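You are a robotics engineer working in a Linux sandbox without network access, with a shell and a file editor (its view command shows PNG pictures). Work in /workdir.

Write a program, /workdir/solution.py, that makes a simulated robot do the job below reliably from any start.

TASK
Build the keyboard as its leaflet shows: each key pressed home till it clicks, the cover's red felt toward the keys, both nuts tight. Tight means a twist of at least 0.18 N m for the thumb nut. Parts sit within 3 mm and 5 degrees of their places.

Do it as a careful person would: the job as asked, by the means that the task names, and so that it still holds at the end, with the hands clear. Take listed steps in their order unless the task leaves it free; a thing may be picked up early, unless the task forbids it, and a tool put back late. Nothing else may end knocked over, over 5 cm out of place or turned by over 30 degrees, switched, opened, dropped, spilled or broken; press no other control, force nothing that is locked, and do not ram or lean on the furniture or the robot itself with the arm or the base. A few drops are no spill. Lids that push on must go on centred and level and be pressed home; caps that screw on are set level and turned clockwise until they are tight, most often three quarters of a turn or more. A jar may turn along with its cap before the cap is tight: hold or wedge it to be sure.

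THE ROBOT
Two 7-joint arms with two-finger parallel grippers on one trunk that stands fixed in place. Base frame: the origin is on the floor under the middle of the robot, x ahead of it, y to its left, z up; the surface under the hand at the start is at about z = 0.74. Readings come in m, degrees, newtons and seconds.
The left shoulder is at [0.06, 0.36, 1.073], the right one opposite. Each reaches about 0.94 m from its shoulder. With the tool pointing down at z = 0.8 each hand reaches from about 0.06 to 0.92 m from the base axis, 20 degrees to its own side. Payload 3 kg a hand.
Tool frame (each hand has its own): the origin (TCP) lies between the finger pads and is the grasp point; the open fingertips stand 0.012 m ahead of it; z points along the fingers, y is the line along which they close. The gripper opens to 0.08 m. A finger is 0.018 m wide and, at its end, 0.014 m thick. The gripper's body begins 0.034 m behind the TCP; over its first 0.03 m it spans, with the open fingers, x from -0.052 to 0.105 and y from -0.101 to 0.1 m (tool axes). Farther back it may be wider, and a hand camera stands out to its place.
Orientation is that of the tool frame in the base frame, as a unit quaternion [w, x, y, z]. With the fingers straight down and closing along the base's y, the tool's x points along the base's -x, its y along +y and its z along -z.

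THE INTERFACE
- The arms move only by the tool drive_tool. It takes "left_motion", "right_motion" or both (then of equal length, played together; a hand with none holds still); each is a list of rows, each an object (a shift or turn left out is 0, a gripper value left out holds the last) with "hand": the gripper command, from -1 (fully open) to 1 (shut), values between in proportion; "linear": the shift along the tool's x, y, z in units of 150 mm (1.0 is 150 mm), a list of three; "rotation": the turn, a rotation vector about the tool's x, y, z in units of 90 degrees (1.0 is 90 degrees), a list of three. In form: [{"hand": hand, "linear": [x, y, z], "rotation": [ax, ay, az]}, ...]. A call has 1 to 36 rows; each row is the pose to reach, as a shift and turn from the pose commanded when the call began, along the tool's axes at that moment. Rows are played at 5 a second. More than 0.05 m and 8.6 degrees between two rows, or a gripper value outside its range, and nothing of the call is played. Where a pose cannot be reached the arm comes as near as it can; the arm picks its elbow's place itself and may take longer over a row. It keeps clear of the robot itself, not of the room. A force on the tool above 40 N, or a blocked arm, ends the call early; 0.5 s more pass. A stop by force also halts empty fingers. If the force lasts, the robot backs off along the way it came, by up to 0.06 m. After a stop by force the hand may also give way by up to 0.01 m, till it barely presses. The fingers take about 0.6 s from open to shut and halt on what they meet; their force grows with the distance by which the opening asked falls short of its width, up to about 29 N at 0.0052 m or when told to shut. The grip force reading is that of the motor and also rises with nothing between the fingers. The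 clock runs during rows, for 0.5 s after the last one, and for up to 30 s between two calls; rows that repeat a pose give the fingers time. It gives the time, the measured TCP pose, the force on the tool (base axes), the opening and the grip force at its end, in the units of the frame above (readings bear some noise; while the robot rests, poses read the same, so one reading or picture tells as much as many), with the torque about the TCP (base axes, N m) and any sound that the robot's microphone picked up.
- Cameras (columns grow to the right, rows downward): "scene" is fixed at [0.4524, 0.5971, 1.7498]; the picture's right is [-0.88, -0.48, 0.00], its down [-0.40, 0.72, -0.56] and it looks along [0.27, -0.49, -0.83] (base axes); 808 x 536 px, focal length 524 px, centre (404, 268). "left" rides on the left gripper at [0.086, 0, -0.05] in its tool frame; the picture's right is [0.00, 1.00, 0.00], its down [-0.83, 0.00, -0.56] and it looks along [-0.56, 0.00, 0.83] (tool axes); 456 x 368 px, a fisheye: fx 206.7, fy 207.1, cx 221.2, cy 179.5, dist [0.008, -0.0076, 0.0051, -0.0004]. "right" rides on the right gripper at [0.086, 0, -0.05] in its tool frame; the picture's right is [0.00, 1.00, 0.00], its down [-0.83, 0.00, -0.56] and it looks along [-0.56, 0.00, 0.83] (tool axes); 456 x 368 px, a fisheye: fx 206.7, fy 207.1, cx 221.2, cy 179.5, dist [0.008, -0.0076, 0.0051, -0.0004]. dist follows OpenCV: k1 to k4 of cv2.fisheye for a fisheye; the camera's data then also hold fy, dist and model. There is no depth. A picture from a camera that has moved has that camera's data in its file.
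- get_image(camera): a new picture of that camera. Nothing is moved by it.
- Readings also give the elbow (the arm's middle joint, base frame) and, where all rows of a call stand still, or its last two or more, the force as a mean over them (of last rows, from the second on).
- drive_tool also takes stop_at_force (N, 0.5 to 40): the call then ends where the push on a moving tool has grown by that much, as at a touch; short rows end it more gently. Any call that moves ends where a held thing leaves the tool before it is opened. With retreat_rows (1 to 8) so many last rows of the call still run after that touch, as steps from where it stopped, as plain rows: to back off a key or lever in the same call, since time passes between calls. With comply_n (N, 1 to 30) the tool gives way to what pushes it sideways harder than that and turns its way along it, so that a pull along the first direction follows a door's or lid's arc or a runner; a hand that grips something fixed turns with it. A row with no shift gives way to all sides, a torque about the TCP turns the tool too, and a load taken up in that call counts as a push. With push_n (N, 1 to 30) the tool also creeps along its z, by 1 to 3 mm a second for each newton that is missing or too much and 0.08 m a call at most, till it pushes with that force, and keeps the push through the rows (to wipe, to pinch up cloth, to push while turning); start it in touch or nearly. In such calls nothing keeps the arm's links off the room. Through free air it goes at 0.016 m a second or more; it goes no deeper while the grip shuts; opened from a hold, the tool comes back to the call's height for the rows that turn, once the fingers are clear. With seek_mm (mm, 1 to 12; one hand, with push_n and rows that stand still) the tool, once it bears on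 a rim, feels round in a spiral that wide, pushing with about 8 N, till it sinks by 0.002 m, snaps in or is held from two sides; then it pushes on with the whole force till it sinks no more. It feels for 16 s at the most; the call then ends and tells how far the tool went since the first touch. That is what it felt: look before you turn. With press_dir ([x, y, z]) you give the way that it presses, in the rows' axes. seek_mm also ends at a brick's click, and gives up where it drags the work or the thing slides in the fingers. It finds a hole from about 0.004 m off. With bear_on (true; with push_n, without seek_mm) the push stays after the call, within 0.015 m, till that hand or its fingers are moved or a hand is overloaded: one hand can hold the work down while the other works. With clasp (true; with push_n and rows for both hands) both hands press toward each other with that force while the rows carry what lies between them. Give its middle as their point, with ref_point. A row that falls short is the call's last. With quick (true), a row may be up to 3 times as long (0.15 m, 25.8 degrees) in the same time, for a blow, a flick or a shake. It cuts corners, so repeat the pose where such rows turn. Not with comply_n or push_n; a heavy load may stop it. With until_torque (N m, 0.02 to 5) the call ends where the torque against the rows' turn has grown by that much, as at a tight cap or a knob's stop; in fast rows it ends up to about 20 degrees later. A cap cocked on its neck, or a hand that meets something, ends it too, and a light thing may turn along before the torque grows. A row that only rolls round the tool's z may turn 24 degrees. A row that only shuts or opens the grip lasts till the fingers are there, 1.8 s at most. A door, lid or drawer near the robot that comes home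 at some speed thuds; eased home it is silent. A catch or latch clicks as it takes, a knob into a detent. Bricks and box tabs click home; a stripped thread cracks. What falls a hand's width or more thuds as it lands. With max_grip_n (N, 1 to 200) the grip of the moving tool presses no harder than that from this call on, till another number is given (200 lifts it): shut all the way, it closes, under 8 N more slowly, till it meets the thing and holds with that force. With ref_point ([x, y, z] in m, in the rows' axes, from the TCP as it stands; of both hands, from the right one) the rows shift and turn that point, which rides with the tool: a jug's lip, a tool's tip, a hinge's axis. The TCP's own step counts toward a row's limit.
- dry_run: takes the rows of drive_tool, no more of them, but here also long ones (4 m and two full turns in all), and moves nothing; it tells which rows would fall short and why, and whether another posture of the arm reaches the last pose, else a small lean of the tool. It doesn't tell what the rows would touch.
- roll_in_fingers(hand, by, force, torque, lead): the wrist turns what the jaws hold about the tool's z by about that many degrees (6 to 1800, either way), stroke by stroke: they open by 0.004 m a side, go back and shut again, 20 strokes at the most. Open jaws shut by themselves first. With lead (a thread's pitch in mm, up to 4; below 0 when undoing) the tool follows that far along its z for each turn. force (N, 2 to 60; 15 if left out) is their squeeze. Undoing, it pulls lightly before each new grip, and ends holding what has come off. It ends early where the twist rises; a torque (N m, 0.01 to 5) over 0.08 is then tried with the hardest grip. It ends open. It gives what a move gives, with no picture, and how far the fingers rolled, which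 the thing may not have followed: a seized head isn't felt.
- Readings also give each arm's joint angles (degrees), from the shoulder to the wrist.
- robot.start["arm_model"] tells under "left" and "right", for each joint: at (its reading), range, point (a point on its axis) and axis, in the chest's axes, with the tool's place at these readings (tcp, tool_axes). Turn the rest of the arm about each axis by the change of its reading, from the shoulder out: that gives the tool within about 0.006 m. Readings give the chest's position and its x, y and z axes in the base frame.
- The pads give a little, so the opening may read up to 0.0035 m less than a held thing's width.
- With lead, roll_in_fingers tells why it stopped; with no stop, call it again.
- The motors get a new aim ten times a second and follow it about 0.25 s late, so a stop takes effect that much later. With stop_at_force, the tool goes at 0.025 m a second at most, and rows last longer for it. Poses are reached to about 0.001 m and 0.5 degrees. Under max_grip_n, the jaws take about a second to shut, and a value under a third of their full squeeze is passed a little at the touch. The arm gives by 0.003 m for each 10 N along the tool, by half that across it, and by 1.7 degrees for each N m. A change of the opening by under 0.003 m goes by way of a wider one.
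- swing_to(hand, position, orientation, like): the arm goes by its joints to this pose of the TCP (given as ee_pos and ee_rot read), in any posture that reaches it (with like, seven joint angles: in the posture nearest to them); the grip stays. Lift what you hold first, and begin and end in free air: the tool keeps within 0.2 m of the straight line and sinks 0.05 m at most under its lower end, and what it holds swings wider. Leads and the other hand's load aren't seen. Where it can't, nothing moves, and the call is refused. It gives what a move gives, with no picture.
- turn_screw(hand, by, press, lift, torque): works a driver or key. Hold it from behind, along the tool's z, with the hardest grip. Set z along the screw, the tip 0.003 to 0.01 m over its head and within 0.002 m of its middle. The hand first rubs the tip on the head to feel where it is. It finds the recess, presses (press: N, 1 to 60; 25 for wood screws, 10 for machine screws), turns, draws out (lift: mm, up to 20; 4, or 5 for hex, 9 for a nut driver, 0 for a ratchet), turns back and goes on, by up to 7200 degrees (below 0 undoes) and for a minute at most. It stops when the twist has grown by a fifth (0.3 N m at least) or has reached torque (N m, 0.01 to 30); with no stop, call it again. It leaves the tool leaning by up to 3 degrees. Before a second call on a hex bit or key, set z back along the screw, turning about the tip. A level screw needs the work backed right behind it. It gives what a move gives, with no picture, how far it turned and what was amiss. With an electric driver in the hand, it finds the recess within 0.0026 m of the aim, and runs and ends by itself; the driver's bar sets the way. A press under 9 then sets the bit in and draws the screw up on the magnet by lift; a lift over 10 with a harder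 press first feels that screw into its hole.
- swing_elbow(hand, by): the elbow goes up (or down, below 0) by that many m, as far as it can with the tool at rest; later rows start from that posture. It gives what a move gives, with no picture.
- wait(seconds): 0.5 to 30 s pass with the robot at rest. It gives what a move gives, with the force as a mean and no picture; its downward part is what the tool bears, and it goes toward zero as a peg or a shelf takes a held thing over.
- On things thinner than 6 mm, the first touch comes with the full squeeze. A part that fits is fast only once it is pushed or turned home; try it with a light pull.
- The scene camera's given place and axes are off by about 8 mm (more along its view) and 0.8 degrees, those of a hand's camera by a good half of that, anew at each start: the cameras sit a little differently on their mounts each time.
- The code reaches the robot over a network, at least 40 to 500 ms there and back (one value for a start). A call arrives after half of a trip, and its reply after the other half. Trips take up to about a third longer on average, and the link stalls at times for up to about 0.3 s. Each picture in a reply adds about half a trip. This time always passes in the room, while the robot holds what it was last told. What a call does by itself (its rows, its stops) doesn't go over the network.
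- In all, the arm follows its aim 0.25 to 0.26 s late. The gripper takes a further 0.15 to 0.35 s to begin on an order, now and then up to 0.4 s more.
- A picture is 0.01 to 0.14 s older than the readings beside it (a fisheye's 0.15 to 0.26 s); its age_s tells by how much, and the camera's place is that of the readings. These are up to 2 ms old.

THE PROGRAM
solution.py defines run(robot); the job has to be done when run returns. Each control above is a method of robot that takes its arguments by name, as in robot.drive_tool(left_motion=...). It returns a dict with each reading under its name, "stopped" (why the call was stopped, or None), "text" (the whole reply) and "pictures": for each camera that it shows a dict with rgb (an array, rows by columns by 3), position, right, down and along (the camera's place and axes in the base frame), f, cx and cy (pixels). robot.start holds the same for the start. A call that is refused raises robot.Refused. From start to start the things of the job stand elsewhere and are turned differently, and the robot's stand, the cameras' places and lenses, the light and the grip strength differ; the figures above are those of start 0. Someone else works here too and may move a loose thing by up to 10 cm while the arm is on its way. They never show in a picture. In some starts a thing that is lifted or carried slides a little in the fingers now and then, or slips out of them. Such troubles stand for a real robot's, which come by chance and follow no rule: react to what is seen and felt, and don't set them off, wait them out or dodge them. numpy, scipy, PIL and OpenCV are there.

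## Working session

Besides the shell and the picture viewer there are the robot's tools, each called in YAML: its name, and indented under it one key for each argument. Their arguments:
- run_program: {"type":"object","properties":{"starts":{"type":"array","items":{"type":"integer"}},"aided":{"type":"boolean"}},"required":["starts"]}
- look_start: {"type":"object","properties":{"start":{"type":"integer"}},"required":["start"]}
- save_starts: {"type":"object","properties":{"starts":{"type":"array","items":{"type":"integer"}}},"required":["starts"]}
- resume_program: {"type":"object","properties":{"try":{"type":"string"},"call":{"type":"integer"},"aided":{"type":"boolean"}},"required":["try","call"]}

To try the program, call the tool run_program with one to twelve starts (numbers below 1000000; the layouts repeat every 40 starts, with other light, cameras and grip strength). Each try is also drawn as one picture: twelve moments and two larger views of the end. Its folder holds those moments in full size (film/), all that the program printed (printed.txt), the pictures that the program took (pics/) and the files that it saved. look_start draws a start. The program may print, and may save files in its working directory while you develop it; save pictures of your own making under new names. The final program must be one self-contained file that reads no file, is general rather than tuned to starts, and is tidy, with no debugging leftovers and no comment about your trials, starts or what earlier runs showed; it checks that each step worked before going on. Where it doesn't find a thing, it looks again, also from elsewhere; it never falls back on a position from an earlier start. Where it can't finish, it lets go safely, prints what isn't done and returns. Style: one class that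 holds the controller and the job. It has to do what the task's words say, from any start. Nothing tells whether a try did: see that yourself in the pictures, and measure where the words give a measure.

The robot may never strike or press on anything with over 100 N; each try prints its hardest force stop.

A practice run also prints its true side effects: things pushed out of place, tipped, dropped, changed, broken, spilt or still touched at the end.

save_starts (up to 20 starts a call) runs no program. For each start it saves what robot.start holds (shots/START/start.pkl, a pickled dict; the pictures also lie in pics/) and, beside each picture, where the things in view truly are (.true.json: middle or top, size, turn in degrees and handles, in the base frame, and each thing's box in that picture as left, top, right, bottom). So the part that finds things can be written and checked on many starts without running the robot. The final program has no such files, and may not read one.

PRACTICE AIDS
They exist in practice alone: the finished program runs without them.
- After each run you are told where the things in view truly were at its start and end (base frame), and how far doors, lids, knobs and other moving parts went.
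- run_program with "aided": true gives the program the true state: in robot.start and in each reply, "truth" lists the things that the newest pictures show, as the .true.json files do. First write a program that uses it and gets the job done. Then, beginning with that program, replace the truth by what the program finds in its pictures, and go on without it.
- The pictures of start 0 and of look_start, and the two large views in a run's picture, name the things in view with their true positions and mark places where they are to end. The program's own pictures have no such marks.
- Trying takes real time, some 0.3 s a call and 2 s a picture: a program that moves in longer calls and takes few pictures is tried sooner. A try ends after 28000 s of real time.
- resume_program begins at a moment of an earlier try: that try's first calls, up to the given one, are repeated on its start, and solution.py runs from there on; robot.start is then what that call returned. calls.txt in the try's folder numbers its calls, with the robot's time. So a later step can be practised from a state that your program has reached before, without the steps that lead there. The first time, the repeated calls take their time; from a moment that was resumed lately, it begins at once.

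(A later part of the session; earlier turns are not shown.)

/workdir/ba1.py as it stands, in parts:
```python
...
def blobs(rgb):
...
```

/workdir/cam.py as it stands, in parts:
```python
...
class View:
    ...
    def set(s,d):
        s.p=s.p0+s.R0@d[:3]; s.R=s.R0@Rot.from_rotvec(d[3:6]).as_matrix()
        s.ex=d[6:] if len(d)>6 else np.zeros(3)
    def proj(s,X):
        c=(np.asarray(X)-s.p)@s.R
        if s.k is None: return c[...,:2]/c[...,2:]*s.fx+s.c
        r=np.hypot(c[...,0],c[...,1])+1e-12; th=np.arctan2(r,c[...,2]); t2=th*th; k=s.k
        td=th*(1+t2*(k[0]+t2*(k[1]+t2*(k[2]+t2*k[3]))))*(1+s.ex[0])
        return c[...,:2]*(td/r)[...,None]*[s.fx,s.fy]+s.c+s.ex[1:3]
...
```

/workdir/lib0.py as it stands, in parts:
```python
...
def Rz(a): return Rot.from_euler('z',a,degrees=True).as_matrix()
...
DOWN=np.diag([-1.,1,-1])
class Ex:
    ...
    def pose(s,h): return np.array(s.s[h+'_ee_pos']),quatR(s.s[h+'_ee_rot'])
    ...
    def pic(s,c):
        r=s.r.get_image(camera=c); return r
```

```bash
cd /workdir; cat > ba2.py <<'E'
exec(open('ba1.py').read().split("BL=")[0])
d,P=pickle.load(open('cal0.pkl','rb'))
y=60.75-23.5*np.arange(8); yb=(y[:-1]-11.75)[[0,1,3,4,5]]
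Q=np.array([[-54.2,a,18.2] for a in y]+[[25.8,a,18.2] for a in y+3.125*np.array([1,0,-1,1,0,0,-1,0])]+[[-14.7,a,18.2] for a in yb]+[[37.3,a,18.2] for a in yb])/1000+[0.724,-0.05,0.752]
SS=[s for s in S if s[4]=='base']
for (h,v),s in zip(B,SS):
    b=blobs(v.rgb); dd=d[h][:6].copy()
    for thr in (4,2,1.5):
        v.set(dd); uv=v.proj(Q); D=np.linalg.norm(b[None]-uv[:,None],axis=2); j=D.argmin(1); ok=D.min(1)<thr
        def res(x):
            v.set(x); return (v.proj(Q[ok])-b[j[ok]]).ravel()
        o=least_squares(res,dd,loss='soft_l1',f_scale=.4,x_scale='jac'); dd=o.x
    c=Q.mean(0); v.set(dd); cc=(c-v.p)@v.R; v.set(d[h]); c2=v.R@cc+v.p
    print(h,ok.sum(),round(o.fun.std(),2),np.round(dd[:3]*1000,2),np.round(np.degrees(dd[3:]),2),'ctr err',np.round((c2-c)*1000,2),s[1][h+'_joint angles'])
E
python3 ba2.py
```

```text
left 24 0.19 [ 1.76 -0.01 -2.87] [0.27 0.19 0.56] ctr err [ 0.22  0.14 -0.23] [28.6, 61.0, 2.5, 57.1, -2.5, 62.0, 31.0]
left 26 0.22 [ 2.47 -0.46 -2.9 ] [ 0.14 -0.01  0.43] ctr err [ 0.18 -0.08 -0.3 ] [32.3, 78.5, 1.5, 24.9, -1.5, 76.6, 33.0]
left 26 0.18 [ 2.14 -0.24 -2.97] [0.21 0.06 0.46] ctr err [ 0.27  0.03 -0.42] [31.7, 76.4, 1.4, 25.8, -1.4, 77.5, 32.4]
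left 25 0.17 [ 1.93 -0.66 -2.93] [-0.03  0.06  0.5 ] ctr err [-0.17  0.14 -0.38] [37.2, 56.3, -10.7, 64.7, 10.5, 60.1, 95.8]
left 26 0.18 [ 2.39 -1.17 -3.03] [-0.13 -0.04  0.38] ctr err [ 0.18 -0.07 -0.27] [34.0, 77.3, 5.6, 25.9, -5.7, 76.7, -6.2]
left 26 0.19 [ 2.19 -1.35 -3.16] [-0.09 -0.12  0.47] ctr err [-0.02 -0.63 -0.23] [21.1, 53.0, 18.8, 72.8, -18.0, 57.0, -97.4]
left 26 0.18 [ 2.99 -0.57 -2.94] [ 0.01 -0.07  0.44] ctr err [ 0.28 -0.23 -0.38] [60.0, 46.3, -26.2, 98.7, 4.6, 19.6, 40.2]
left 23 0.19 [ 3.06  0.96 -2.87] [ 0.55 -0.17  0.39] ctr err [-0.14  0.02  0.04] [35.8, 73.2, -8.6, 32.0, 14.7, 85.8, 30.1]
left 22 0.18 [ 2.72 -0.51 -3.42] [ 0.23 -0.01  0.47] ctr err [ 0.67  0.18 -0.19] [42.2, 46.3, -7.0, 91.1, 7.8, 43.3, 31.7]
left 23 0.31 [ 1.91 -0.59 -2.92] [-0.05  0.12  0.5 ] ctr err [ 0.03 -0.02 -0.38] [34.0, 76.6, -9.2, 30.4, 4.4, 65.1, 30.9]
right 26 0.27 [ 1.49 -1.66 -0.99] [ 0.47  0.03 -0.19] ctr err [ 0.42  0.19 -0.34] [25.3, 53.2, 1.1, 71.6, -1.3, 55.1, 26.8]
right 26 0.28 [ 2.33 -2.41 -0.79] [ 0.08 -0.31 -0.37] ctr err [-0.07  0.18 -0.29] [20.1, 48.0, 1.0, 80.7, -0.6, 51.4, 21.1]
right 26 0.27 [ 0.24 -3.02 -1.42] [-0.23  0.29 -0.06] ctr err [ 0.17  0.23 -0.82] [22.4, 49.7, 1.0, 68.4, -1.1, 61.9, 23.7]
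right 25 0.23 [ 2.97 -1.68 -0.7 ] [ 0.01 -0.35 -0.28] ctr err [-0.31  0.59 -0.71] [34.1, 49.8, -10.2, 76.6, 9.6, 54.6, 91.6]
right 24 0.17 [ 2.72 -3.24 -1.43] [ 0.   -0.12 -0.23] ctr err [ 0.71  0.67 -0.36] [7.1, 42.6, 14.4, 90.5, -12.8, 48.5, -43.5]
right 26 0.19 [ 3.58 -3.77 -1.78] [-0.4  0.  -0.2] ctr err [ 0.68  1.94 -0.89] [2.8, 44.0, 27.4, 92.8, -25.4, 49.4, -99.6]
right 24 0.27 [ 2.1  -2.58 -1.4 ] [ 0.11 -0.21 -0.24] ctr err [ 0.87  0.34 -0.22] [48.5, 36.4, -21.6, 115.4, -2.2, 8.8, 35.3]
right 23 0.34 [ 1.7  -2.85 -0.78] [-0.   -0.09 -0.31] ctr err [ 0.15  0.38 -0.14] [24.1, 54.9, -3.9, 64.2, 10.4, 80.1, 17.8]
```

```bash
cd /workdir; cat > lib1.py <<'E'
import pickle,time,os
SH={'left':np.array([0.06,0.36,1.073]),'right':np.array([0.06,-0.36,1.073])}
SG={'left':1,'right':-1}
class Ex2(Ex):
    def __init__(s,robot):
        super().__init__(robot); s.shots=[]; s.truth={}
        s.note(robot.start)
        for c in ('left','right'): s.shots.append((c,s.state(),robot.start['pictures'][c],robot.start.get('truth'),'start'))
    def state(s): return {k:v for k,v in s.s.items() if k!='pictures'}
    def note(s,r):
        for t in r.get('truth') or []: s.truth[(t['name'],tuple(np.round(t['centre'],2)))]=t
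    def az(s,h,p): return np.degrees(np.arctan2(p[1]-SH[h][1],p[0]-SH[h][0]))
    def split(s,h,p,R):
        tilt=Rot.align_vectors([R[:,2]],[[0,0,-1]])[0]
        Y=tilt.inv().as_matrix()@R@DOWN.T
        yaw=np.degrees(np.arctan2(Y[1,0],Y[0,0])); mid=s.az(h,p)-45*SG[h]
        return tilt.as_rotvec(),mid+(yaw-mid+180)%360-180, abs((yaw-mid+180)%360-180)
    def reach(s,h,p,R):
        z=R[:,2]; f=np.array(p)-z*0.2072-SH[h]; u=f-z*(f@z); u/=np.linalg.norm(u)
        return np.linalg.norm(f-0.088*u)
    def path(s,h,p,R,n=None):
        p0,R0=s.pose(h); t0,y0,_=s.split(h,p0,R0); t1,y1,_=s.split(h,p,R)
        m=int(np.ceil(max(2,1.5*np.linalg.norm(p-p0)/0.1,1.5*(abs(y1-y0)+np.degrees(np.linalg.norm(t1-t0)))/24)))
        if n is None: return m
        rows=[];prev=np.zeros(3)
        for i in range(1,n+1):
            a=i/n;a=a*a*(3-2*a)
            Ri=Rot.from_rotvec(t0+(t1-t0)*a).as_matrix()@Rz(y0+(y1-y0)*a)@DOWN
            rv=Rot.from_matrix(R0.T@Ri).as_rotvec(degrees=True); nr=np.linalg.norm(rv)
            if nr>1 and np.linalg.norm(rv*(1-360/nr)-prev)<np.linalg.norm(rv-prev): rv=rv*(1-360/nr)
            prev=rv
            rows.append({'linear':list(R0.T@(p-p0)*a/.15),'rotation':list(rv/90)})
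        return rows
    def go(s,hold=2,**tg):
        tg={h:(np.array(p,float),R) for h,(p,R) in tg.items()}
        n=max(s.path(h,*t) for h,t in tg.items())
        kw={}
        for h,t in tg.items():
            r=s.path(h,*t,n); kw[h+'_motion']=r+[r[-1]]*hold
        s.s=s.r.drive_tool(quick=True,**kw)
        for h,(p,R) in tg.items():
            q,Q=s.pose(h)
            print('go',h,np.round(p,3),n,'err',np.round((q-p)*1000,1),np.round(Rot.from_matrix(Q@R.T).as_rotvec(degrees=True),1),s.s['stopped'],s.s['time_s'],s.s[h+'_joint angles'],round(s.reach(h,p,R),3),round(s.split(h,p,R)[2]))
    def snap(s,h,tag=''):
        r=s.pic(h); s.note(r); s.shots.append((h,s.state(),r['pictures'][h],r.get('truth'),tag))
E
cat lib0.py lib1.py > solution.py; cat >> solution.py <<'E'
def run(robot):
    t0=time.time(); print('start',t0,os.uname(),os.cpu_count(),os.getcwd())
    e=Ex2(robot)
    for x,y,z in [(0.5,0.2,0.97),(0.7,0.2,0.97),(0.72,0.42,0.97),(0.5,0.42,0.97)]:
        e.go(left=((x,y-0.02,z),DOWN),right=((x,-y-0.04,z),DOWN)); e.snap('left','survey'); e.snap('right','survey')
    things=list(e.truth.values())
    park={'left':((0.42,0.45,1.0),DOWN),'right':((0.42,-0.45,1.0),DOWN)}
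    for h,o in (('left','right'),('right','left')):
        e.go(**{o:park[o]})
        e.go(**{h:((0.68,0.0*SG[h],0.90),DOWN)}); e.snap(h,'case')
        e.go(**{h:((0.66,0.04*SG[h],0.87),Rz(-80*SG[h])@DOWN)}); e.snap(h,'case')
        for t in things:
            c=np.array(t['centre'])
            if (c[1]>-0.0)!=(h=='left'): continue
            if t['tilt']<3 and np.random.rand()<(0.7 if 'white' in t['name'] else 0.4): continue
            a=np.radians(t['yaw']+(0 if 'cover' in t['name'] else 90)); side=np.array([-np.sin(a),np.cos(a),0])
            for k in (-1,1):
                p=c+side*0.06*k+[0.02,0,0]; p[2]=0.86; R=Rz(e.az(h,p))@DOWN
                while e.reach(h,p,R)>0.705 or p[0]>0.84: p[:2]-=0.01*(p[:2]-SH[h][:2])/np.linalg.norm(p[:2]-SH[h][:2])
                e.go(**{h:(p,R)}); e.snap(h,('part',t))
    r=robot.dry_run(left_motion=[{'linear':[0,0,-0.3]}],right_motion=[{'linear':[-6,0,0]}]); print(r)
    for d in (0.3,0.3,0.3,-0.3,-0.3,0.6,-0.6,1,-1):
        p0=np.array(e.s['right_ee_pos']); e.s=robot.drive_tool(right_motion=[{'linear':[d/150,d/150,0]}]*2); print(d,np.round(e.pose('right')[1].T@(e.s['right_ee_pos']-p0)*1000,1),e.s['time_s'])
    pickle.dump((e.shots,things),open('shots.pkl','wb')); print('real',time.time()-t0,time.time())
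E
```

```text
(no output)
```

run_program:
  starts: [2,4,13,18,28,35]
  aided: true

```text
start 2: the program ran to its end; ended at 64 s after 64 calls; force stops 0; side effects: none; picture: runs/005_start2/film.png
truly, at the start (base frame, m): hinge cover middle [0.655, -0.37, 0.757], turned -88.0 degrees; white piano key middle [0.526, -0.037, 0.761], turned -40.0 degrees; white piano key middle [0.479, 0.184, 0.75], turned 95.0 degrees; white piano key middle [0.547, 0.19, 0.761], turned 179.0 degrees; white piano key middle [0.595, 0.077, 0.761], turned -93.0 degrees; white piano key middle [0.747, 0.321, 0.75], turned -5.0 degrees; white piano key middle [0.791, 0.145, 0.761], turned 96.0 degrees; white piano key middle [0.809, -0.054, 0.761], turned 148.0 degrees; white piano key middle [0.623, 0.159, 0.761], turned -138.0 degrees; black piano key middle [0.76, -0.28, 0.767], turned -93.0 degrees; black piano key middle [0.501, -0.138, 0.767], turned 116.0 degrees; black piano key middle [0.574, -0.426, 0.767], turned 93.0 degrees; black piano key middle [0.787, -0.51, 0.746], turned -91.0 degrees; black piano key middle [0.773, -0.395, 0.767], turned 95.0 degrees; thumb nut middle [0.543, -0.385, 0.758], turned 68.0 degrees; thumb nut middle [0.737, -0.322, 0.758], turned 59.0 degrees
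truly, at the end (base frame, m): hinge cover middle [0.655, -0.37, 0.757], turned -88.0 degrees; white piano key middle [0.526, -0.037, 0.761], turned -40.0 degrees; white piano key middle [0.479, 0.184, 0.75], turned 95.0 degrees; white piano key middle [0.547, 0.19, 0.761], turned 179.0 degrees; white piano key middle [0.595, 0.077, 0.761], turned -93.0 degrees; white piano key middle [0.747, 0.321, 0.75], turned -5.0 degrees; white piano key middle [0.791, 0.145, 0.761], turned 96.0 degrees; white piano key middle [0.809, -0.054, 0.761], turned 148.0 degrees; white piano key middle [0.623, 0.159, 0.761], turned -138.0 degrees; black piano key middle [0.76, -0.28, 0.767], turned -93.0 degrees; black piano key middle [0.501, -0.138, 0.767], turned 116.0 degrees; black piano key middle [0.574, -0.426, 0.767], turned 93.0 degrees; black piano key middle [0.787, -0.51, 0.746], turned -91.0 degrees; black piano key middle [0.773, -0.395, 0.767], turned 95.0 degrees; thumb nut middle [0.543, -0.385, 0.758], turned 68.0 degrees; thumb nut middle [0.737, -0.322, 0.758], turned 59.0 degrees
: -88.0, 'tilt': 0, 'foot_top_z': [0.752, 0.762]}, {'name': 'white piano key', 'centre': [0.526, -0.037, 0.761], 'size': [0.022, 0.12, 0.018], 'yaw': -40.0, 'tilt': 0, 'foot_top_z': [0.752, 0.77]}, {'name': 'white piano key', 'centre': [0.479, 0.184, 0.75], 'size': [0.022, 0.12, 0.018], 'yaw': 95.0, 'tilt': 90, 'foot_top_z': [0.734, 0.766]}, {'name': 'white piano key', 'centre': [0.547, 0.19, 0.761], 'size': [0.022, 0.12, 0.018], 'yaw': 179.0, 'tilt': 0, 'foot_top_z': [0.752, 0.77]}, {'name': 'white piano key', 'centre': [0.595, 0.077, 0.761], 'size': [0.022, 0.12, 0.018], 'yaw': -93.0, 'tilt': 0, 'foot_top_z': [0.752, 0.77]}, {'name': 'white piano key', 'centre': [0.747, 0.321, 0.75], 'size':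 [0.022, 0.12, 0.018], 'yaw': -5.0, 'tilt': 90, 'foot_top_z': [0.734, 0.766]}, {'name': 'white piano key', 'centre': [0.791, 0.145, 0.761], 'size': [0.022, 0.12, 0.018], 'yaw': 96.0, 'tilt': 0, 'foot_top_z': [0.752, 0.77]}, {'name': 'white piano key', 'centre': [0.809, -0.054, 0.761], 'size': [0.022, 0.12, 0.018], 'yaw': 148.0, 'tilt': 0, 'foot_top_z': [0.752, 0.77]}, {'name': 'white piano key', 'centre': [0.623, 0.159, 0.761], 'size': [0.022, 0.12, 0.018], 'yaw': -138.0, 'tilt': 0, 'foot_top_z': [0.752, 0.77]}, {'name': 'black piano key', 'centre': [0.76, -0.28, 0.767], 'size': [0.012, 0.077, 0.03], 'yaw': -93.0, 'tilt': 0, 'foot_top_z': [0.752, 0.781]}, {'name': 'black piano key', 'centre': [0.501, -0.138, 0.767], 'size': [0.012, 0.077, 0.03], 'yaw': 116.0, 'tilt': 0, 'foot_top_z': [0.752, 0.781]}, {'name': 'black piano key', 'centre': [0.574, -0.426, 0.767], 'size': [0.012, 0.077, 0.03], 'yaw': 93.0, 'tilt': 0, 'foot_top_z': [0.752, 0.781]}, {'name': 'black piano key', 'centre': [0.787, -0.51, 0.746], 'size': [0.012, 0.077, 0.03], 'yaw': -91.0, 'tilt': 90, 'foot_top_z': [0.74, 0.752]}, {'name': 'black piano key', 'centre': [0.773, -0.395, 0.767], 'size': [0.012, 0.077, 0.03], 'yaw': 95.0, 'tilt': 0, 'foot_top_z': [0.752, 0.781]}, {'name': 'thumb nut', 'centre': [0.543, -0.385, 0.758], 'size': [0.026, 0.026, 0.013], 'yaw': 68.0, 'tilt': 0, 'foot_top_z': [0.752, 0.765]}, {'name': 'thumb nut', 'centre': [0.737, -0.322, 0.758], 'size': [0.026, 0.026, 0.013], 'yaw': 59.0, 'tilt': 0, 'foot_top_z': [0.752, 0.765]}], 'pictures': {}}
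0.3 [ 0.7  1.  -0.3] 55.1
0.3 [-0.  -0.1  0.1] 56.1
0.3 [0. 0. 0.] 57.2
-0.3 [0. 0. 0.] 58.2
-0.3 [0. 0. 0.] 59.3
0.6 [0. 0. 0.] 60.3
-0.6 [0. 0. 0.] 61.4
1 [0.4 1.3 0.1] 62.4
-1 [-0.4 -1.4  0.1] 63.4
real 103.18022918701172 1797869670.4682918

start 4: the program ran to its end; ended at 63 s after 72 calls; force stops 0; side effects: none; picture: runs/005_start4/film.png
truly, at the start (base frame, m): hinge cover middle [0.666, -0.321, 0.757], turned -101.0 degrees; white piano key middle [0.626, 0.288, 0.761], turned 171.0 degrees; white piano key middle [0.717, 0.414, 0.749], turned 94.0 degrees; white piano key middle [0.558, 0.398, 0.76], turned -167.0 degrees; white piano key middle [0.523, 0.026, 0.761], turned 165.0 degrees; white piano key middle [0.75, 0.345, 0.761], turned -87.0 degrees; white piano key middle [0.748, 0.243, 0.761], turned 86.0 degrees; white piano key middle [0.785, 0.177, 0.761], turned -97.0 degrees; white piano key middle [0.491, 0.246, 0.759], turned 56.0 degrees; black piano key middle [0.548, -0.086, 0.767], turned -154.0 degrees; black piano key middle [0.474, -0.375, 0.746], turned 25.0 degrees; black piano key middle [0.783, -0.426, 0.746], turned -59.0 degrees; black piano key middle [0.769, -0.302, 0.767], turned 105.0 degrees; black piano key middle [0.496, -0.247, 0.766], turned -121.0 degrees; thumb nut middle [0.465, -0.197, 0.746], turned 42.0 degrees; thumb nut middle [0.822, -0.351, 0.758], turned -89.0 degrees
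truly, at the end (base frame, m): hinge cover middle [0.666, -0.321, 0.757], turned -101.0 degrees; white piano key middle [0.626, 0.288, 0.761], turned 171.0 degrees; white piano key middle [0.717, 0.414, 0.749], turned 94.0 degrees; white piano key middle [0.558, 0.398, 0.76], turned -167.0 degrees; white piano key middle [0.523, 0.026, 0.761], turned 165.0 degrees; white piano key middle [0.75, 0.345, 0.761], turned -87.0 degrees; white piano key middle [0.748, 0.243, 0.761], turned 86.0 degrees; white piano key middle [0.785, 0.177, 0.761], turned -97.0 degrees; white piano key middle [0.491, 0.246, 0.759], turned 56.0 degrees; black piano key middle [0.548, -0.086, 0.767], turned -154.0 degrees; black piano key middle [0.474, -0.375, 0.746], turned 25.0 degrees; black piano key middle [0.783, -0.426, 0.746], turned -59.0 degrees; black piano key middle [0.769, -0.302, 0.767], turned 105.0 degrees; black piano key middle [0.496, -0.247, 0.766], turned -121.0 degrees; thumb nut middle [0.465, -0.197, 0.746], turned 42.0 degrees; thumb nut middle [0.822, -0.351, 0.758], turned -89.0 degrees
': [0.752, 0.762]}, {'name': 'white piano key', 'centre': [0.626, 0.288, 0.761], 'size': [0.022, 0.12, 0.018], 'yaw': 171.0, 'tilt': 0, 'foot_top_z': [0.752, 0.77]}, {'name': 'white piano key', 'centre': [0.717, 0.414, 0.749], 'size': [0.022, 0.12, 0.018], 'yaw': 94.0, 'tilt': 0, 'foot_top_z': [0.74, 0.758]}, {'name': 'white piano key', 'centre': [0.558, 0.398, 0.76], 'size': [0.022, 0.12, 0.018], 'yaw': -167.0, 'tilt': 10, 'foot_top_z': [0.74, 0.779]}, {'name': 'white piano key', 'centre': [0.523, 0.026, 0.761], 'size': [0.022, 0.12, 0.018], 'yaw': 165.0, 'tilt': 0, 'foot_top_z': [0.752, 0.77]}, {'name': 'white piano key', 'centre': [0.75, 0.345, 0.761], 'size': [0.022, 0.12, 0.018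], 'yaw': -87.0, 'tilt': 0, 'foot_top_z': [0.752, 0.77]}, {'name': 'white piano key', 'centre': [0.748, 0.243, 0.761], 'size': [0.022, 0.12, 0.018], 'yaw': 86.0, 'tilt': 0, 'foot_top_z': [0.752, 0.77]}, {'name': 'white piano key', 'centre': [0.785, 0.177, 0.761], 'size': [0.022, 0.12, 0.018], 'yaw': -97.0, 'tilt': 0, 'foot_top_z': [0.752, 0.77]}, {'name': 'white piano key', 'centre': [0.491, 0.246, 0.759], 'size': [0.022, 0.12, 0.018], 'yaw': 56.0, 'tilt': 11, 'foot_top_z': [0.74, 0.779]}, {'name': 'black piano key', 'centre': [0.548, -0.086, 0.767], 'size': [0.012, 0.077, 0.03], 'yaw': -154.0, 'tilt': 0, 'foot_top_z': [0.752, 0.781]}, {'name': 'black piano key', 'centre': [0.474, -0.375, 0.746], 'size': [0.012, 0.077, 0.03], 'yaw': 25.0, 'tilt': 90, 'foot_top_z': [0.74, 0.752]}, {'name': 'black piano key', 'centre': [0.783, -0.426, 0.746], 'size': [0.012, 0.077, 0.03], 'yaw': -59.0, 'tilt': 90, 'foot_top_z': [0.74, 0.752]}, {'name': 'black piano key', 'centre': [0.769, -0.302, 0.767], 'size': [0.012, 0.077, 0.03], 'yaw': 105.0, 'tilt': 0, 'foot_top_z': [0.752, 0.781]}, {'name': 'black piano key', 'centre': [0.496, -0.247, 0.766], 'size': [0.012, 0.077, 0.03], 'yaw': -121.0, 'tilt': 21, 'foot_top_z': [0.74, 0.793]}, {'name': 'thumb nut', 'centre': [0.465, -0.197, 0.746], 'size': [0.026, 0.026, 0.013], 'yaw': 42.0, 'tilt': 180, 'foot_top_z': [0.74, 0.753]}, {'name': 'thumb nut', 'centre': [0.822, -0.351, 0.758], 'size': [0.026, 0.026, 0.013], 'yaw': -89.0, 'tilt': 0, 'foot_top_z': [0.752, 0.765]}], 'pictures': {}}
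0.3 [-0.4  0.2  0.1] 55.5
0.3 [ 0.7  1.  -0.1] 56.5
0.3 [0.6 0.6 0.1] 57.5
-0.3 [-0.2  0.3 -1.2] 58.4
-0.3 [-0.5 -1.1  1.1] 59.4
0.6 [ 0.6  0.7 -0. ] 60.4
-0.6 [-0.2  0.2 -1.3] 61.3
1 [0.7 0.8 0.2] 62.3
-1 [-0.6 -0.9  0. ] 63.2
real 115.24038624763489 1797869709.987283

start 13: the program ran to its end; ended at 104 s after 72 calls; force stops 0; side effects: none; picture: runs/005_start13/film.png
truly, at the start (base frame, m): hinge cover middle [0.659, -0.326, 0.757], turned -81.0 degrees; white piano key middle [0.721, 0.325, 0.761], turned -20.0 degrees; white piano key middle [0.595, 0.233, 0.761], turned -88.0 degrees; white piano key middle [0.504, 0.184, 0.761], turned 95.0 degrees; white piano key middle [0.515, -0.073, 0.761], turned -79.0 degrees; white piano key middle [0.613, 0.449, 0.749], turned 40.0 degrees; white piano key middle [0.784, 0.266, 0.761], turned -179.0 degrees; white piano key middle [0.486, 0.326, 0.758], turned 153.0 degrees; white piano key middle [0.502, 0.08, 0.761], turned 110.0 degrees; black piano key middle [0.818, -0.017, 0.767], turned -47.0 degrees; black piano key middle [0.836, -0.397, 0.765], turned -163.0 degrees; black piano key middle [0.808, -0.099, 0.767], turned -20.0 degrees; black piano key middle [0.476, -0.332, 0.762], turned 131.0 degrees; black piano key middle [0.776, -0.367, 0.767], turned 143.0 degrees; thumb nut middle [0.436, -0.13, 0.746], turned -165.0 degrees; thumb nut middle [0.56, -0.402, 0.752], turned -139.0 degrees
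truly, at the end (base frame, m): hinge cover middle [0.659, -0.326, 0.757], turned -81.0 degrees; white piano key middle [0.721, 0.325, 0.761], turned -20.0 degrees; white piano key middle [0.595, 0.233, 0.761], turned -88.0 degrees; white piano key middle [0.504, 0.184, 0.761], turned 95.0 degrees; white piano key middle [0.515, -0.073, 0.761], turned -79.0 degrees; white piano key middle [0.613, 0.449, 0.749], turned 40.0 degrees; white piano key middle [0.784, 0.266, 0.761], turned -179.0 degrees; white piano key middle [0.486, 0.326, 0.758], turned 153.0 degrees; white piano key middle [0.502, 0.08, 0.761], turned 110.0 degrees; black piano key middle [0.818, -0.017, 0.767], turned -47.0 degrees; black piano key middle [0.836, -0.397, 0.765], turned -163.0 degrees; black piano key middle [0.808, -0.099, 0.767], turned -20.0 degrees; black piano key middle [0.776, -0.367, 0.767], turned 143.0 degrees; thumb nut middle [0.436, -0.13, 0.746], turned -165.0 degrees; keyboard case middle [0.674, 0.0, 0.779], turned -90.0 degrees; grey work board middle [0.67, 0.0, 0.746], turned -90.0 degrees
': [0.752, 0.762]}, {'name': 'white piano key', 'centre': [0.721, 0.325, 0.761], 'size': [0.022, 0.12, 0.018], 'yaw': -20.0, 'tilt': 0, 'foot_top_z': [0.752, 0.77]}, {'name': 'white piano key', 'centre': [0.595, 0.233, 0.761], 'size': [0.022, 0.12, 0.018], 'yaw': -88.0, 'tilt': 0, 'foot_top_z': [0.752, 0.77]}, {'name': 'white piano key', 'centre': [0.504, 0.184, 0.761], 'size': [0.022, 0.12, 0.018], 'yaw': 95.0, 'tilt': 0, 'foot_top_z': [0.752, 0.77]}, {'name': 'white piano key', 'centre': [0.515, -0.073, 0.761], 'size': [0.022, 0.12, 0.018], 'yaw': -79.0, 'tilt': 0, 'foot_top_z': [0.752, 0.77]}, {'name': 'white piano key', 'centre': [0.613, 0.449, 0.749], 'size': [0.022, 0.12, 0.018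], 'yaw': 40.0, 'tilt': 0, 'foot_top_z': [0.74, 0.758]}, {'name': 'white piano key', 'centre': [0.784, 0.266, 0.761], 'size': [0.022, 0.12, 0.018], 'yaw': -179.0, 'tilt': 0, 'foot_top_z': [0.752, 0.77]}, {'name': 'white piano key', 'centre': [0.486, 0.326, 0.758], 'size': [0.022, 0.12, 0.018], 'yaw': 153.0, 'tilt': 14, 'foot_top_z': [0.74, 0.775]}, {'name': 'white piano key', 'centre': [0.502, 0.08, 0.761], 'size': [0.022, 0.12, 0.018], 'yaw': 110.0, 'tilt': 0, 'foot_top_z': [0.752, 0.77]}, {'name': 'black piano key', 'centre': [0.818, -0.017, 0.767], 'size': [0.012, 0.077, 0.03], 'yaw': -47.0, 'tilt': 0, 'foot_top_z': [0.752, 0.781]}, {'name': 'black piano key', 'centre': [0.836, -0.397, 0.765], 'size': [0.012, 0.077, 0.03], 'yaw': -163.0, 'tilt': 17, 'foot_top_z': [0.74, 0.79]}, {'name': 'black piano key', 'centre': [0.808, -0.099, 0.767], 'size': [0.012, 0.077, 0.03], 'yaw': -20.0, 'tilt': 0, 'foot_top_z': [0.752, 0.781]}, {'name': 'black piano key', 'centre': [0.476, -0.332, 0.762], 'size': [0.012, 0.077, 0.03], 'yaw': 131.0, 'tilt': 13, 'foot_top_z': [0.74, 0.783]}, {'name': 'black piano key', 'centre': [0.776, -0.367, 0.767], 'size': [0.012, 0.077, 0.03], 'yaw': 143.0, 'tilt': 0, 'foot_top_z': [0.752, 0.781]}, {'name': 'thumb nut', 'centre': [0.56, -0.402, 0.752], 'size': [0.026, 0.026, 0.013], 'yaw': -139.0, 'tilt': 90, 'foot_top_z': [0.735, 0.769]}, {'name': 'keyboard case', 'centre': [0.674, 0.0, 0.779], 'size': [0.256, 0.16, 0.054], 'yaw': -90.0, 'tilt': 0, 'foot_top_z': [0.752, 0.806]}], 'pictures': {}}
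0.3 [0.1 0.6 0.2] 92.0
0.3 [ 0.4  1.2 -0.2] 93.4
0.3 [ 0.6  1.2 -0.1] 94.8
-0.3 [-0.9 -0.7 -0.2] 96.3
-0.3 [0. 0. 0.] 97.7
0.6 [0.6 1.1 1.1] 99.1
-0.6 [-0.5 -0.9 -1.1] 100.6
1 [ 0.9  0.4 -0.1] 102.0
-1 [-1.  -0.3  1.2] 103.4
real 141.34115862846375 1797869735.5934734

start 18: the program ran to its end; ended at 100 s after 72 calls; force stops 0; side effects: none; picture: runs/005_start18/film.png
truly, at the start (base frame, m): hinge cover middle [0.587, -0.326, 0.757], turned 175.0 degrees; white piano key middle [0.485, 0.251, 0.749], turned -7.0 degrees; white piano key middle [0.518, 0.424, 0.749], turned 69.0 degrees; white piano key middle [0.804, 0.417, 0.757], turned 157.0 degrees; white piano key middle [0.595, 0.177, 0.761], turned -93.0 degrees; white piano key middle [0.667, 0.419, 0.75], turned 11.0 degrees; white piano key middle [0.741, 0.261, 0.761], turned -57.0 degrees; white piano key middle [0.481, 0.082, 0.758], turned -77.0 degrees; white piano key middle [0.527, -0.042, 0.761], turned 26.0 degrees; black piano key middle [0.791, -0.175, 0.767], turned 80.0 degrees; black piano key middle [0.476, -0.174, 0.751], turned 8.0 degrees; black piano key middle [0.745, -0.384, 0.767], turned 145.0 degrees; black piano key middle [0.829, -0.09, 0.767], turned -150.0 degrees; black piano key middle [0.744, -0.458, 0.755], turned -57.0 degrees; thumb nut middle [0.541, -0.254, 0.758], turned -62.0 degrees; thumb nut middle [0.55, -0.439, 0.746], turned 4.0 degrees
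truly, at the end (base frame, m): hinge cover middle [0.587, -0.326, 0.757], turned 175.0 degrees; white piano key middle [0.485, 0.251, 0.749], turned -7.0 degrees; white piano key middle [0.518, 0.424, 0.749], turned 69.0 degrees; white piano key middle [0.804, 0.417, 0.757], turned 157.0 degrees; white piano key middle [0.595, 0.177, 0.761], turned -93.0 degrees; white piano key middle [0.667, 0.419, 0.75], turned 11.0 degrees; white piano key middle [0.741, 0.261, 0.761], turned -57.0 degrees; white piano key middle [0.481, 0.082, 0.758], turned -77.0 degrees; white piano key middle [0.527, -0.042, 0.761], turned 26.0 degrees; black piano key middle [0.791, -0.175, 0.767], turned 80.0 degrees; black piano key middle [0.476, -0.174, 0.751], turned 8.0 degrees; black piano key middle [0.745, -0.384, 0.767], turned 145.0 degrees; black piano key middle [0.829, -0.09, 0.767], turned -150.0 degrees; black piano key middle [0.744, -0.458, 0.755], turned -57.0 degrees; thumb nut middle [0.541, -0.254, 0.758], turned -62.0 degrees; thumb nut middle [0.55, -0.439, 0.746], turned 4.0 degrees
t': 0, 'foot_top_z': [0.752, 0.762]}, {'name': 'white piano key', 'centre': [0.485, 0.251, 0.749], 'size': [0.022, 0.12, 0.018], 'yaw': -7.0, 'tilt': 0, 'foot_top_z': [0.74, 0.758]}, {'name': 'white piano key', 'centre': [0.518, 0.424, 0.749], 'size': [0.022, 0.12, 0.018], 'yaw': 69.0, 'tilt': 0, 'foot_top_z': [0.74, 0.758]}, {'name': 'white piano key', 'centre': [0.804, 0.417, 0.757], 'size': [0.022, 0.12, 0.018], 'yaw': 157.0, 'tilt': 8, 'foot_top_z': [0.74, 0.775]}, {'name': 'white piano key', 'centre': [0.595, 0.177, 0.761], 'size': [0.022, 0.12, 0.018], 'yaw': -93.0, 'tilt': 0, 'foot_top_z': [0.752, 0.77]}, {'name': 'white piano key', 'centre': [0.667, 0.419, 0.75], 'size': [0.022, 0.12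, 0.018], 'yaw': 11.0, 'tilt': 90, 'foot_top_z': [0.734, 0.766]}, {'name': 'white piano key', 'centre': [0.741, 0.261, 0.761], 'size': [0.022, 0.12, 0.018], 'yaw': -57.0, 'tilt': 0, 'foot_top_z': [0.752, 0.77]}, {'name': 'white piano key', 'centre': [0.481, 0.082, 0.758], 'size': [0.022, 0.12, 0.018], 'yaw': -77.0, 'tilt': 9, 'foot_top_z': [0.74, 0.776]}, {'name': 'white piano key', 'centre': [0.527, -0.042, 0.761], 'size': [0.022, 0.12, 0.018], 'yaw': 26.0, 'tilt': 0, 'foot_top_z': [0.752, 0.77]}, {'name': 'black piano key', 'centre': [0.791, -0.175, 0.767], 'size': [0.012, 0.077, 0.03], 'yaw': 80.0, 'tilt': 0, 'foot_top_z': [0.752, 0.781]}, {'name': 'black piano key', 'centre': [0.476, -0.174, 0.751], 'size': [0.012, 0.077, 0.03], 'yaw': 8.0, 'tilt': 104, 'foot_top_z': [0.737, 0.764]}, {'name': 'black piano key', 'centre': [0.745, -0.384, 0.767], 'size': [0.012, 0.077, 0.03], 'yaw': 145.0, 'tilt': 0, 'foot_top_z': [0.752, 0.781]}, {'name': 'black piano key', 'centre': [0.829, -0.09, 0.767], 'size': [0.012, 0.077, 0.03], 'yaw': -150.0, 'tilt': 0, 'foot_top_z': [0.752, 0.781]}, {'name': 'black piano key', 'centre': [0.744, -0.458, 0.755], 'size': [0.012, 0.077, 0.03], 'yaw': -57.0, 'tilt': 0, 'foot_top_z': [0.74, 0.769]}, {'name': 'thumb nut', 'centre': [0.541, -0.254, 0.758], 'size': [0.026, 0.026, 0.013], 'yaw': -62.0, 'tilt': 0, 'foot_top_z': [0.752, 0.765]}, {'name': 'thumb nut', 'centre': [0.55, -0.439, 0.746], 'size': [0.026, 0.026, 0.013], 'yaw': 4.0, 'tilt': 0, 'foot_top_z': [0.74, 0.753]}], 'pictures': {}}
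0.3 [-0.1  0.7 -0.3] 88.8
0.3 [ 0.7  0.6 -0.1] 90.1
0.3 [ 0.1  0.1 -0.9] 91.5
-0.3 [0. 0. 0.] 93.0
-0.3 [0. 0. 0.] 94.4
0.6 [0.8 0.5 0. ] 95.8
-0.6 [-0.7 -0.7 -0.2] 97.2
1 [0.6 0.7 0. ] 98.5
-1 [-0.8 -0.6 -0.1] 99.9
real 141.38574242591858 1797869706.9280674

start 28: the program ran to its end; ended at 84 s after 68 calls; force stops 0; side effects: none; picture: runs/005_start28/film.png
truly, at the start (base frame, m): hinge cover middle [0.705, -0.32, 0.757], turned -88.0 degrees; white piano key middle [0.686, 0.239, 0.761], turned -79.0 degrees; white piano key middle [0.538, 0.13, 0.759], turned -38.0 degrees; white piano key middle [0.825, 0.379, 0.751], turned 66.0 degrees; white piano key middle [0.601, 0.361, 0.75], turned -2.0 degrees; white piano key middle [0.74, 0.3, 0.761], turned -85.0 degrees; white piano key middle [0.8, 0.183, 0.761], turned -88.0 degrees; white piano key middle [0.746, 0.116, 0.761], turned 78.0 degrees; white piano key middle [0.58, -0.017, 0.761], turned -156.0 degrees; black piano key middle [0.583, -0.18, 0.767], turned 46.0 degrees; black piano key middle [0.81, -0.275, 0.767], turned -88.0 degrees; black piano key middle [0.822, -0.494, 0.755], turned 2.0 degrees; black piano key middle [0.629, -0.458, 0.763], turned -153.0 degrees; black piano key middle [0.784, -0.324, 0.767], turned -117.0 degrees; thumb nut middle [0.88, -0.106, 0.758], turned -167.0 degrees; thumb nut middle [0.542, -0.325, 0.752], turned 149.0 degrees
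truly, at the end (base frame, m): hinge cover middle [0.705, -0.32, 0.757], turned -88.0 degrees; white piano key middle [0.686, 0.239, 0.761], turned -79.0 degrees; white piano key middle [0.825, 0.379, 0.751], turned 66.0 degrees; white piano key middle [0.601, 0.361, 0.75], turned -2.0 degrees; white piano key middle [0.74, 0.3, 0.761], turned -85.0 degrees; white piano key middle [0.8, 0.183, 0.761], turned -88.0 degrees; white piano key middle [0.746, 0.116, 0.761], turned 78.0 degrees; white piano key middle [0.58, -0.017, 0.761], turned -156.0 degrees; black piano key middle [0.583, -0.18, 0.767], turned 46.0 degrees; black piano key middle [0.81, -0.275, 0.767], turned -88.0 degrees; black piano key middle [0.822, -0.494, 0.755], turned 2.0 degrees; black piano key middle [0.629, -0.458, 0.763], turned -153.0 degrees; black piano key middle [0.784, -0.324, 0.767], turned -117.0 degrees; thumb nut middle [0.88, -0.106, 0.758], turned -167.0 degrees; thumb nut middle [0.542, -0.325, 0.752], turned 149.0 degrees; grey work board middle [0.72, -0.05, 0.746], turned -90.0 degrees
: 0, 'foot_top_z': [0.752, 0.762]}, {'name': 'white piano key', 'centre': [0.686, 0.239, 0.761], 'size': [0.022, 0.12, 0.018], 'yaw': -79.0, 'tilt': 0, 'foot_top_z': [0.752, 0.77]}, {'name': 'white piano key', 'centre': [0.538, 0.13, 0.759], 'size': [0.022, 0.12, 0.018], 'yaw': -38.0, 'tilt': 10, 'foot_top_z': [0.74, 0.778]}, {'name': 'white piano key', 'centre': [0.825, 0.379, 0.751], 'size': [0.022, 0.12, 0.018], 'yaw': 66.0, 'tilt': 90, 'foot_top_z': [0.74, 0.762]}, {'name': 'white piano key', 'centre': [0.601, 0.361, 0.75], 'size': [0.022, 0.12, 0.018], 'yaw': -2.0, 'tilt': 90, 'foot_top_z': [0.734, 0.766]}, {'name': 'white piano key', 'centre': [0.74, 0.3, 0.761], 'size': [0.022, 0.12,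 0.018], 'yaw': -85.0, 'tilt': 0, 'foot_top_z': [0.752, 0.77]}, {'name': 'white piano key', 'centre': [0.8, 0.183, 0.761], 'size': [0.022, 0.12, 0.018], 'yaw': -88.0, 'tilt': 0, 'foot_top_z': [0.752, 0.77]}, {'name': 'white piano key', 'centre': [0.746, 0.116, 0.761], 'size': [0.022, 0.12, 0.018], 'yaw': 78.0, 'tilt': 0, 'foot_top_z': [0.752, 0.77]}, {'name': 'white piano key', 'centre': [0.58, -0.017, 0.761], 'size': [0.022, 0.12, 0.018], 'yaw': -156.0, 'tilt': 0, 'foot_top_z': [0.752, 0.77]}, {'name': 'black piano key', 'centre': [0.583, -0.18, 0.767], 'size': [0.012, 0.077, 0.03], 'yaw': 46.0, 'tilt': 0, 'foot_top_z': [0.752, 0.781]}, {'name': 'black piano key', 'centre': [0.81, -0.275, 0.767], 'size': [0.012, 0.077, 0.03], 'yaw': -88.0, 'tilt': 0, 'foot_top_z': [0.752, 0.781]}, {'name': 'black piano key', 'centre': [0.822, -0.494, 0.755], 'size': [0.012, 0.077, 0.03], 'yaw': 2.0, 'tilt': 0, 'foot_top_z': [0.74, 0.769]}, {'name': 'black piano key', 'centre': [0.629, -0.458, 0.763], 'size': [0.012, 0.077, 0.03], 'yaw': -153.0, 'tilt': 13, 'foot_top_z': [0.74, 0.786]}, {'name': 'black piano key', 'centre': [0.784, -0.324, 0.767], 'size': [0.012, 0.077, 0.03], 'yaw': -117.0, 'tilt': 0, 'foot_top_z': [0.752, 0.781]}, {'name': 'thumb nut', 'centre': [0.88, -0.106, 0.758], 'size': [0.026, 0.026, 0.013], 'yaw': -167.0, 'tilt': 0, 'foot_top_z': [0.752, 0.765]}, {'name': 'thumb nut', 'centre': [0.542, -0.325, 0.752], 'size': [0.026, 0.026, 0.013], 'yaw': 149.0, 'tilt': 59, 'foot_top_z': [0.734, 0.77]}], 'pictures': {}}
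0.3 [0.9 0.4 0.5] 73.8
0.3 [0. 0. 0.] 75.0
0.3 [1.2 0.4 0.9] 76.3
-0.3 [ 0.  -0.1  0. ] 77.5
-0.3 [-0.4 -1.   0. ] 78.9
0.6 [ 1.5  0.5 -0.4] 80.1
-0.6 [-0.6 -1.   0.3] 81.3
1 [0.7 1.3 0.3] 82.6
-1 [-0.5 -0.7 -0.2] 83.8
real 126.74981665611267 1797869692.3356411

start 35: the program ran to its end; ended at 64 s after 68 calls; force stops 0; side effects: none; picture: runs/005_start35/film.png
truly, at the start (base frame, m): hinge cover middle [0.618, -0.345, 0.756], turned 30.0 degrees; white piano key middle [0.8, 0.339, 0.761], turned -92.0 degrees; white piano key middle [0.645, 0.283, 0.761], turned -88.0 degrees; white piano key middle [0.645, 0.395, 0.761], turned -87.0 degrees; white piano key middle [0.637, 0.472, 0.756], turned 126.0 degrees; white piano key middle [0.8, 0.395, 0.761], turned -87.0 degrees; white piano key middle [0.804, 0.475, 0.75], turned 12.0 degrees; white piano key middle [0.531, 0.261, 0.749], turned 6.0 degrees; white piano key middle [0.83, 0.28, 0.761], turned 75.0 degrees; black piano key middle [0.539, -0.098, 0.764], turned -128.0 degrees; black piano key middle [0.65, -0.14, 0.767], turned 100.0 degrees; black piano key middle [0.61, -0.004, 0.767], turned 176.0 degrees; black piano key middle [0.864, -0.063, 0.767], turned -108.0 degrees; black piano key middle [0.869, -0.36, 0.746], turned 103.0 degrees; thumb nut middle [0.702, -0.212, 0.758], turned 125.0 degrees; thumb nut middle [0.741, -0.153, 0.758], turned -3.0 degrees
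truly, at the end (base frame, m): hinge cover middle [0.618, -0.345, 0.756], turned 30.0 degrees; white piano key middle [0.8, 0.339, 0.761], turned -92.0 degrees; white piano key middle [0.645, 0.283, 0.761], turned -88.0 degrees; white piano key middle [0.645, 0.395, 0.761], turned -87.0 degrees; white piano key middle [0.637, 0.472, 0.756], turned 126.0 degrees; white piano key middle [0.8, 0.395, 0.761], turned -87.0 degrees; white piano key middle [0.804, 0.475, 0.75], turned 12.0 degrees; white piano key middle [0.531, 0.261, 0.749], turned 6.0 degrees; white piano key middle [0.83, 0.28, 0.761], turned 75.0 degrees; black piano key middle [0.539, -0.098, 0.764], turned -128.0 degrees; black piano key middle [0.65, -0.14, 0.767], turned 100.0 degrees; black piano key middle [0.61, -0.004, 0.767], turned 176.0 degrees; black piano key middle [0.864, -0.063, 0.767], turned -108.0 degrees; black piano key middle [0.869, -0.36, 0.746], turned 103.0 degrees; thumb nut middle [0.702, -0.212, 0.758], turned 125.0 degrees; thumb nut middle [0.741, -0.153, 0.758], turned -3.0 degrees
lt': 10, 'foot_top_z': [0.74, 0.772]}, {'name': 'white piano key', 'centre': [0.8, 0.339, 0.761], 'size': [0.022, 0.12, 0.018], 'yaw': -92.0, 'tilt': 0, 'foot_top_z': [0.752, 0.77]}, {'name': 'white piano key', 'centre': [0.645, 0.283, 0.761], 'size': [0.022, 0.12, 0.018], 'yaw': -88.0, 'tilt': 0, 'foot_top_z': [0.752, 0.77]}, {'name': 'white piano key', 'centre': [0.645, 0.395, 0.761], 'size': [0.022, 0.12, 0.018], 'yaw': -87.0, 'tilt': 0, 'foot_top_z': [0.752, 0.77]}, {'name': 'white piano key', 'centre': [0.637, 0.472, 0.756], 'size': [0.022, 0.12, 0.018], 'yaw': 126.0, 'tilt': 9, 'foot_top_z': [0.74, 0.772]}, {'name': 'white piano key', 'centre': [0.8, 0.395, 0.761], 'size': [0.022, 0.12,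 0.018], 'yaw': -87.0, 'tilt': 0, 'foot_top_z': [0.752, 0.77]}, {'name': 'white piano key', 'centre': [0.804, 0.475, 0.75], 'size': [0.022, 0.12, 0.018], 'yaw': 12.0, 'tilt': 90, 'foot_top_z': [0.734, 0.766]}, {'name': 'white piano key', 'centre': [0.531, 0.261, 0.749], 'size': [0.022, 0.12, 0.018], 'yaw': 6.0, 'tilt': 0, 'foot_top_z': [0.74, 0.758]}, {'name': 'white piano key', 'centre': [0.83, 0.28, 0.761], 'size': [0.022, 0.12, 0.018], 'yaw': 75.0, 'tilt': 0, 'foot_top_z': [0.752, 0.77]}, {'name': 'black piano key', 'centre': [0.539, -0.098, 0.764], 'size': [0.012, 0.077, 0.03], 'yaw': -128.0, 'tilt': 17, 'foot_top_z': [0.74, 0.788]}, {'name': 'black piano key', 'centre': [0.65, -0.14, 0.767], 'size': [0.012, 0.077, 0.03], 'yaw': 100.0, 'tilt': 0, 'foot_top_z': [0.752, 0.781]}, {'name': 'black piano key', 'centre': [0.61, -0.004, 0.767], 'size': [0.012, 0.077, 0.03], 'yaw': 176.0, 'tilt': 0, 'foot_top_z': [0.752, 0.781]}, {'name': 'black piano key', 'centre': [0.864, -0.063, 0.767], 'size': [0.012, 0.077, 0.03], 'yaw': -108.0, 'tilt': 0, 'foot_top_z': [0.752, 0.781]}, {'name': 'black piano key', 'centre': [0.869, -0.36, 0.746], 'size': [0.012, 0.077, 0.03], 'yaw': 103.0, 'tilt': 90, 'foot_top_z': [0.74, 0.752]}, {'name': 'thumb nut', 'centre': [0.702, -0.212, 0.758], 'size': [0.026, 0.026, 0.013], 'yaw': 125.0, 'tilt': 0, 'foot_top_z': [0.752, 0.765]}, {'name': 'thumb nut', 'centre': [0.741, -0.153, 0.758], 'size': [0.026, 0.026, 0.013], 'yaw': -3.0, 'tilt': 0, 'foot_top_z': [0.752, 0.765]}], 'pictures': {}}
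0.3 [0.4 0.7 0.1] 55.7
0.3 [ 0.1 -0.1  1.2] 56.7
0.3 [0. 0. 0.] 57.7
-0.3 [-0.1 -0.   0. ] 58.6
-0.3 [ 0. -0.  1.] 59.6
0.6 [-0.7  0.8 -0.9] 60.6
-0.6 [0.1 0.  0.1] 61.6
1 [ 0.7  0.7 -0.1] 62.6
-1 [-0.7 -1.2  0.2] 63.6
real 109.21199345588684 1797869677.1008835
```

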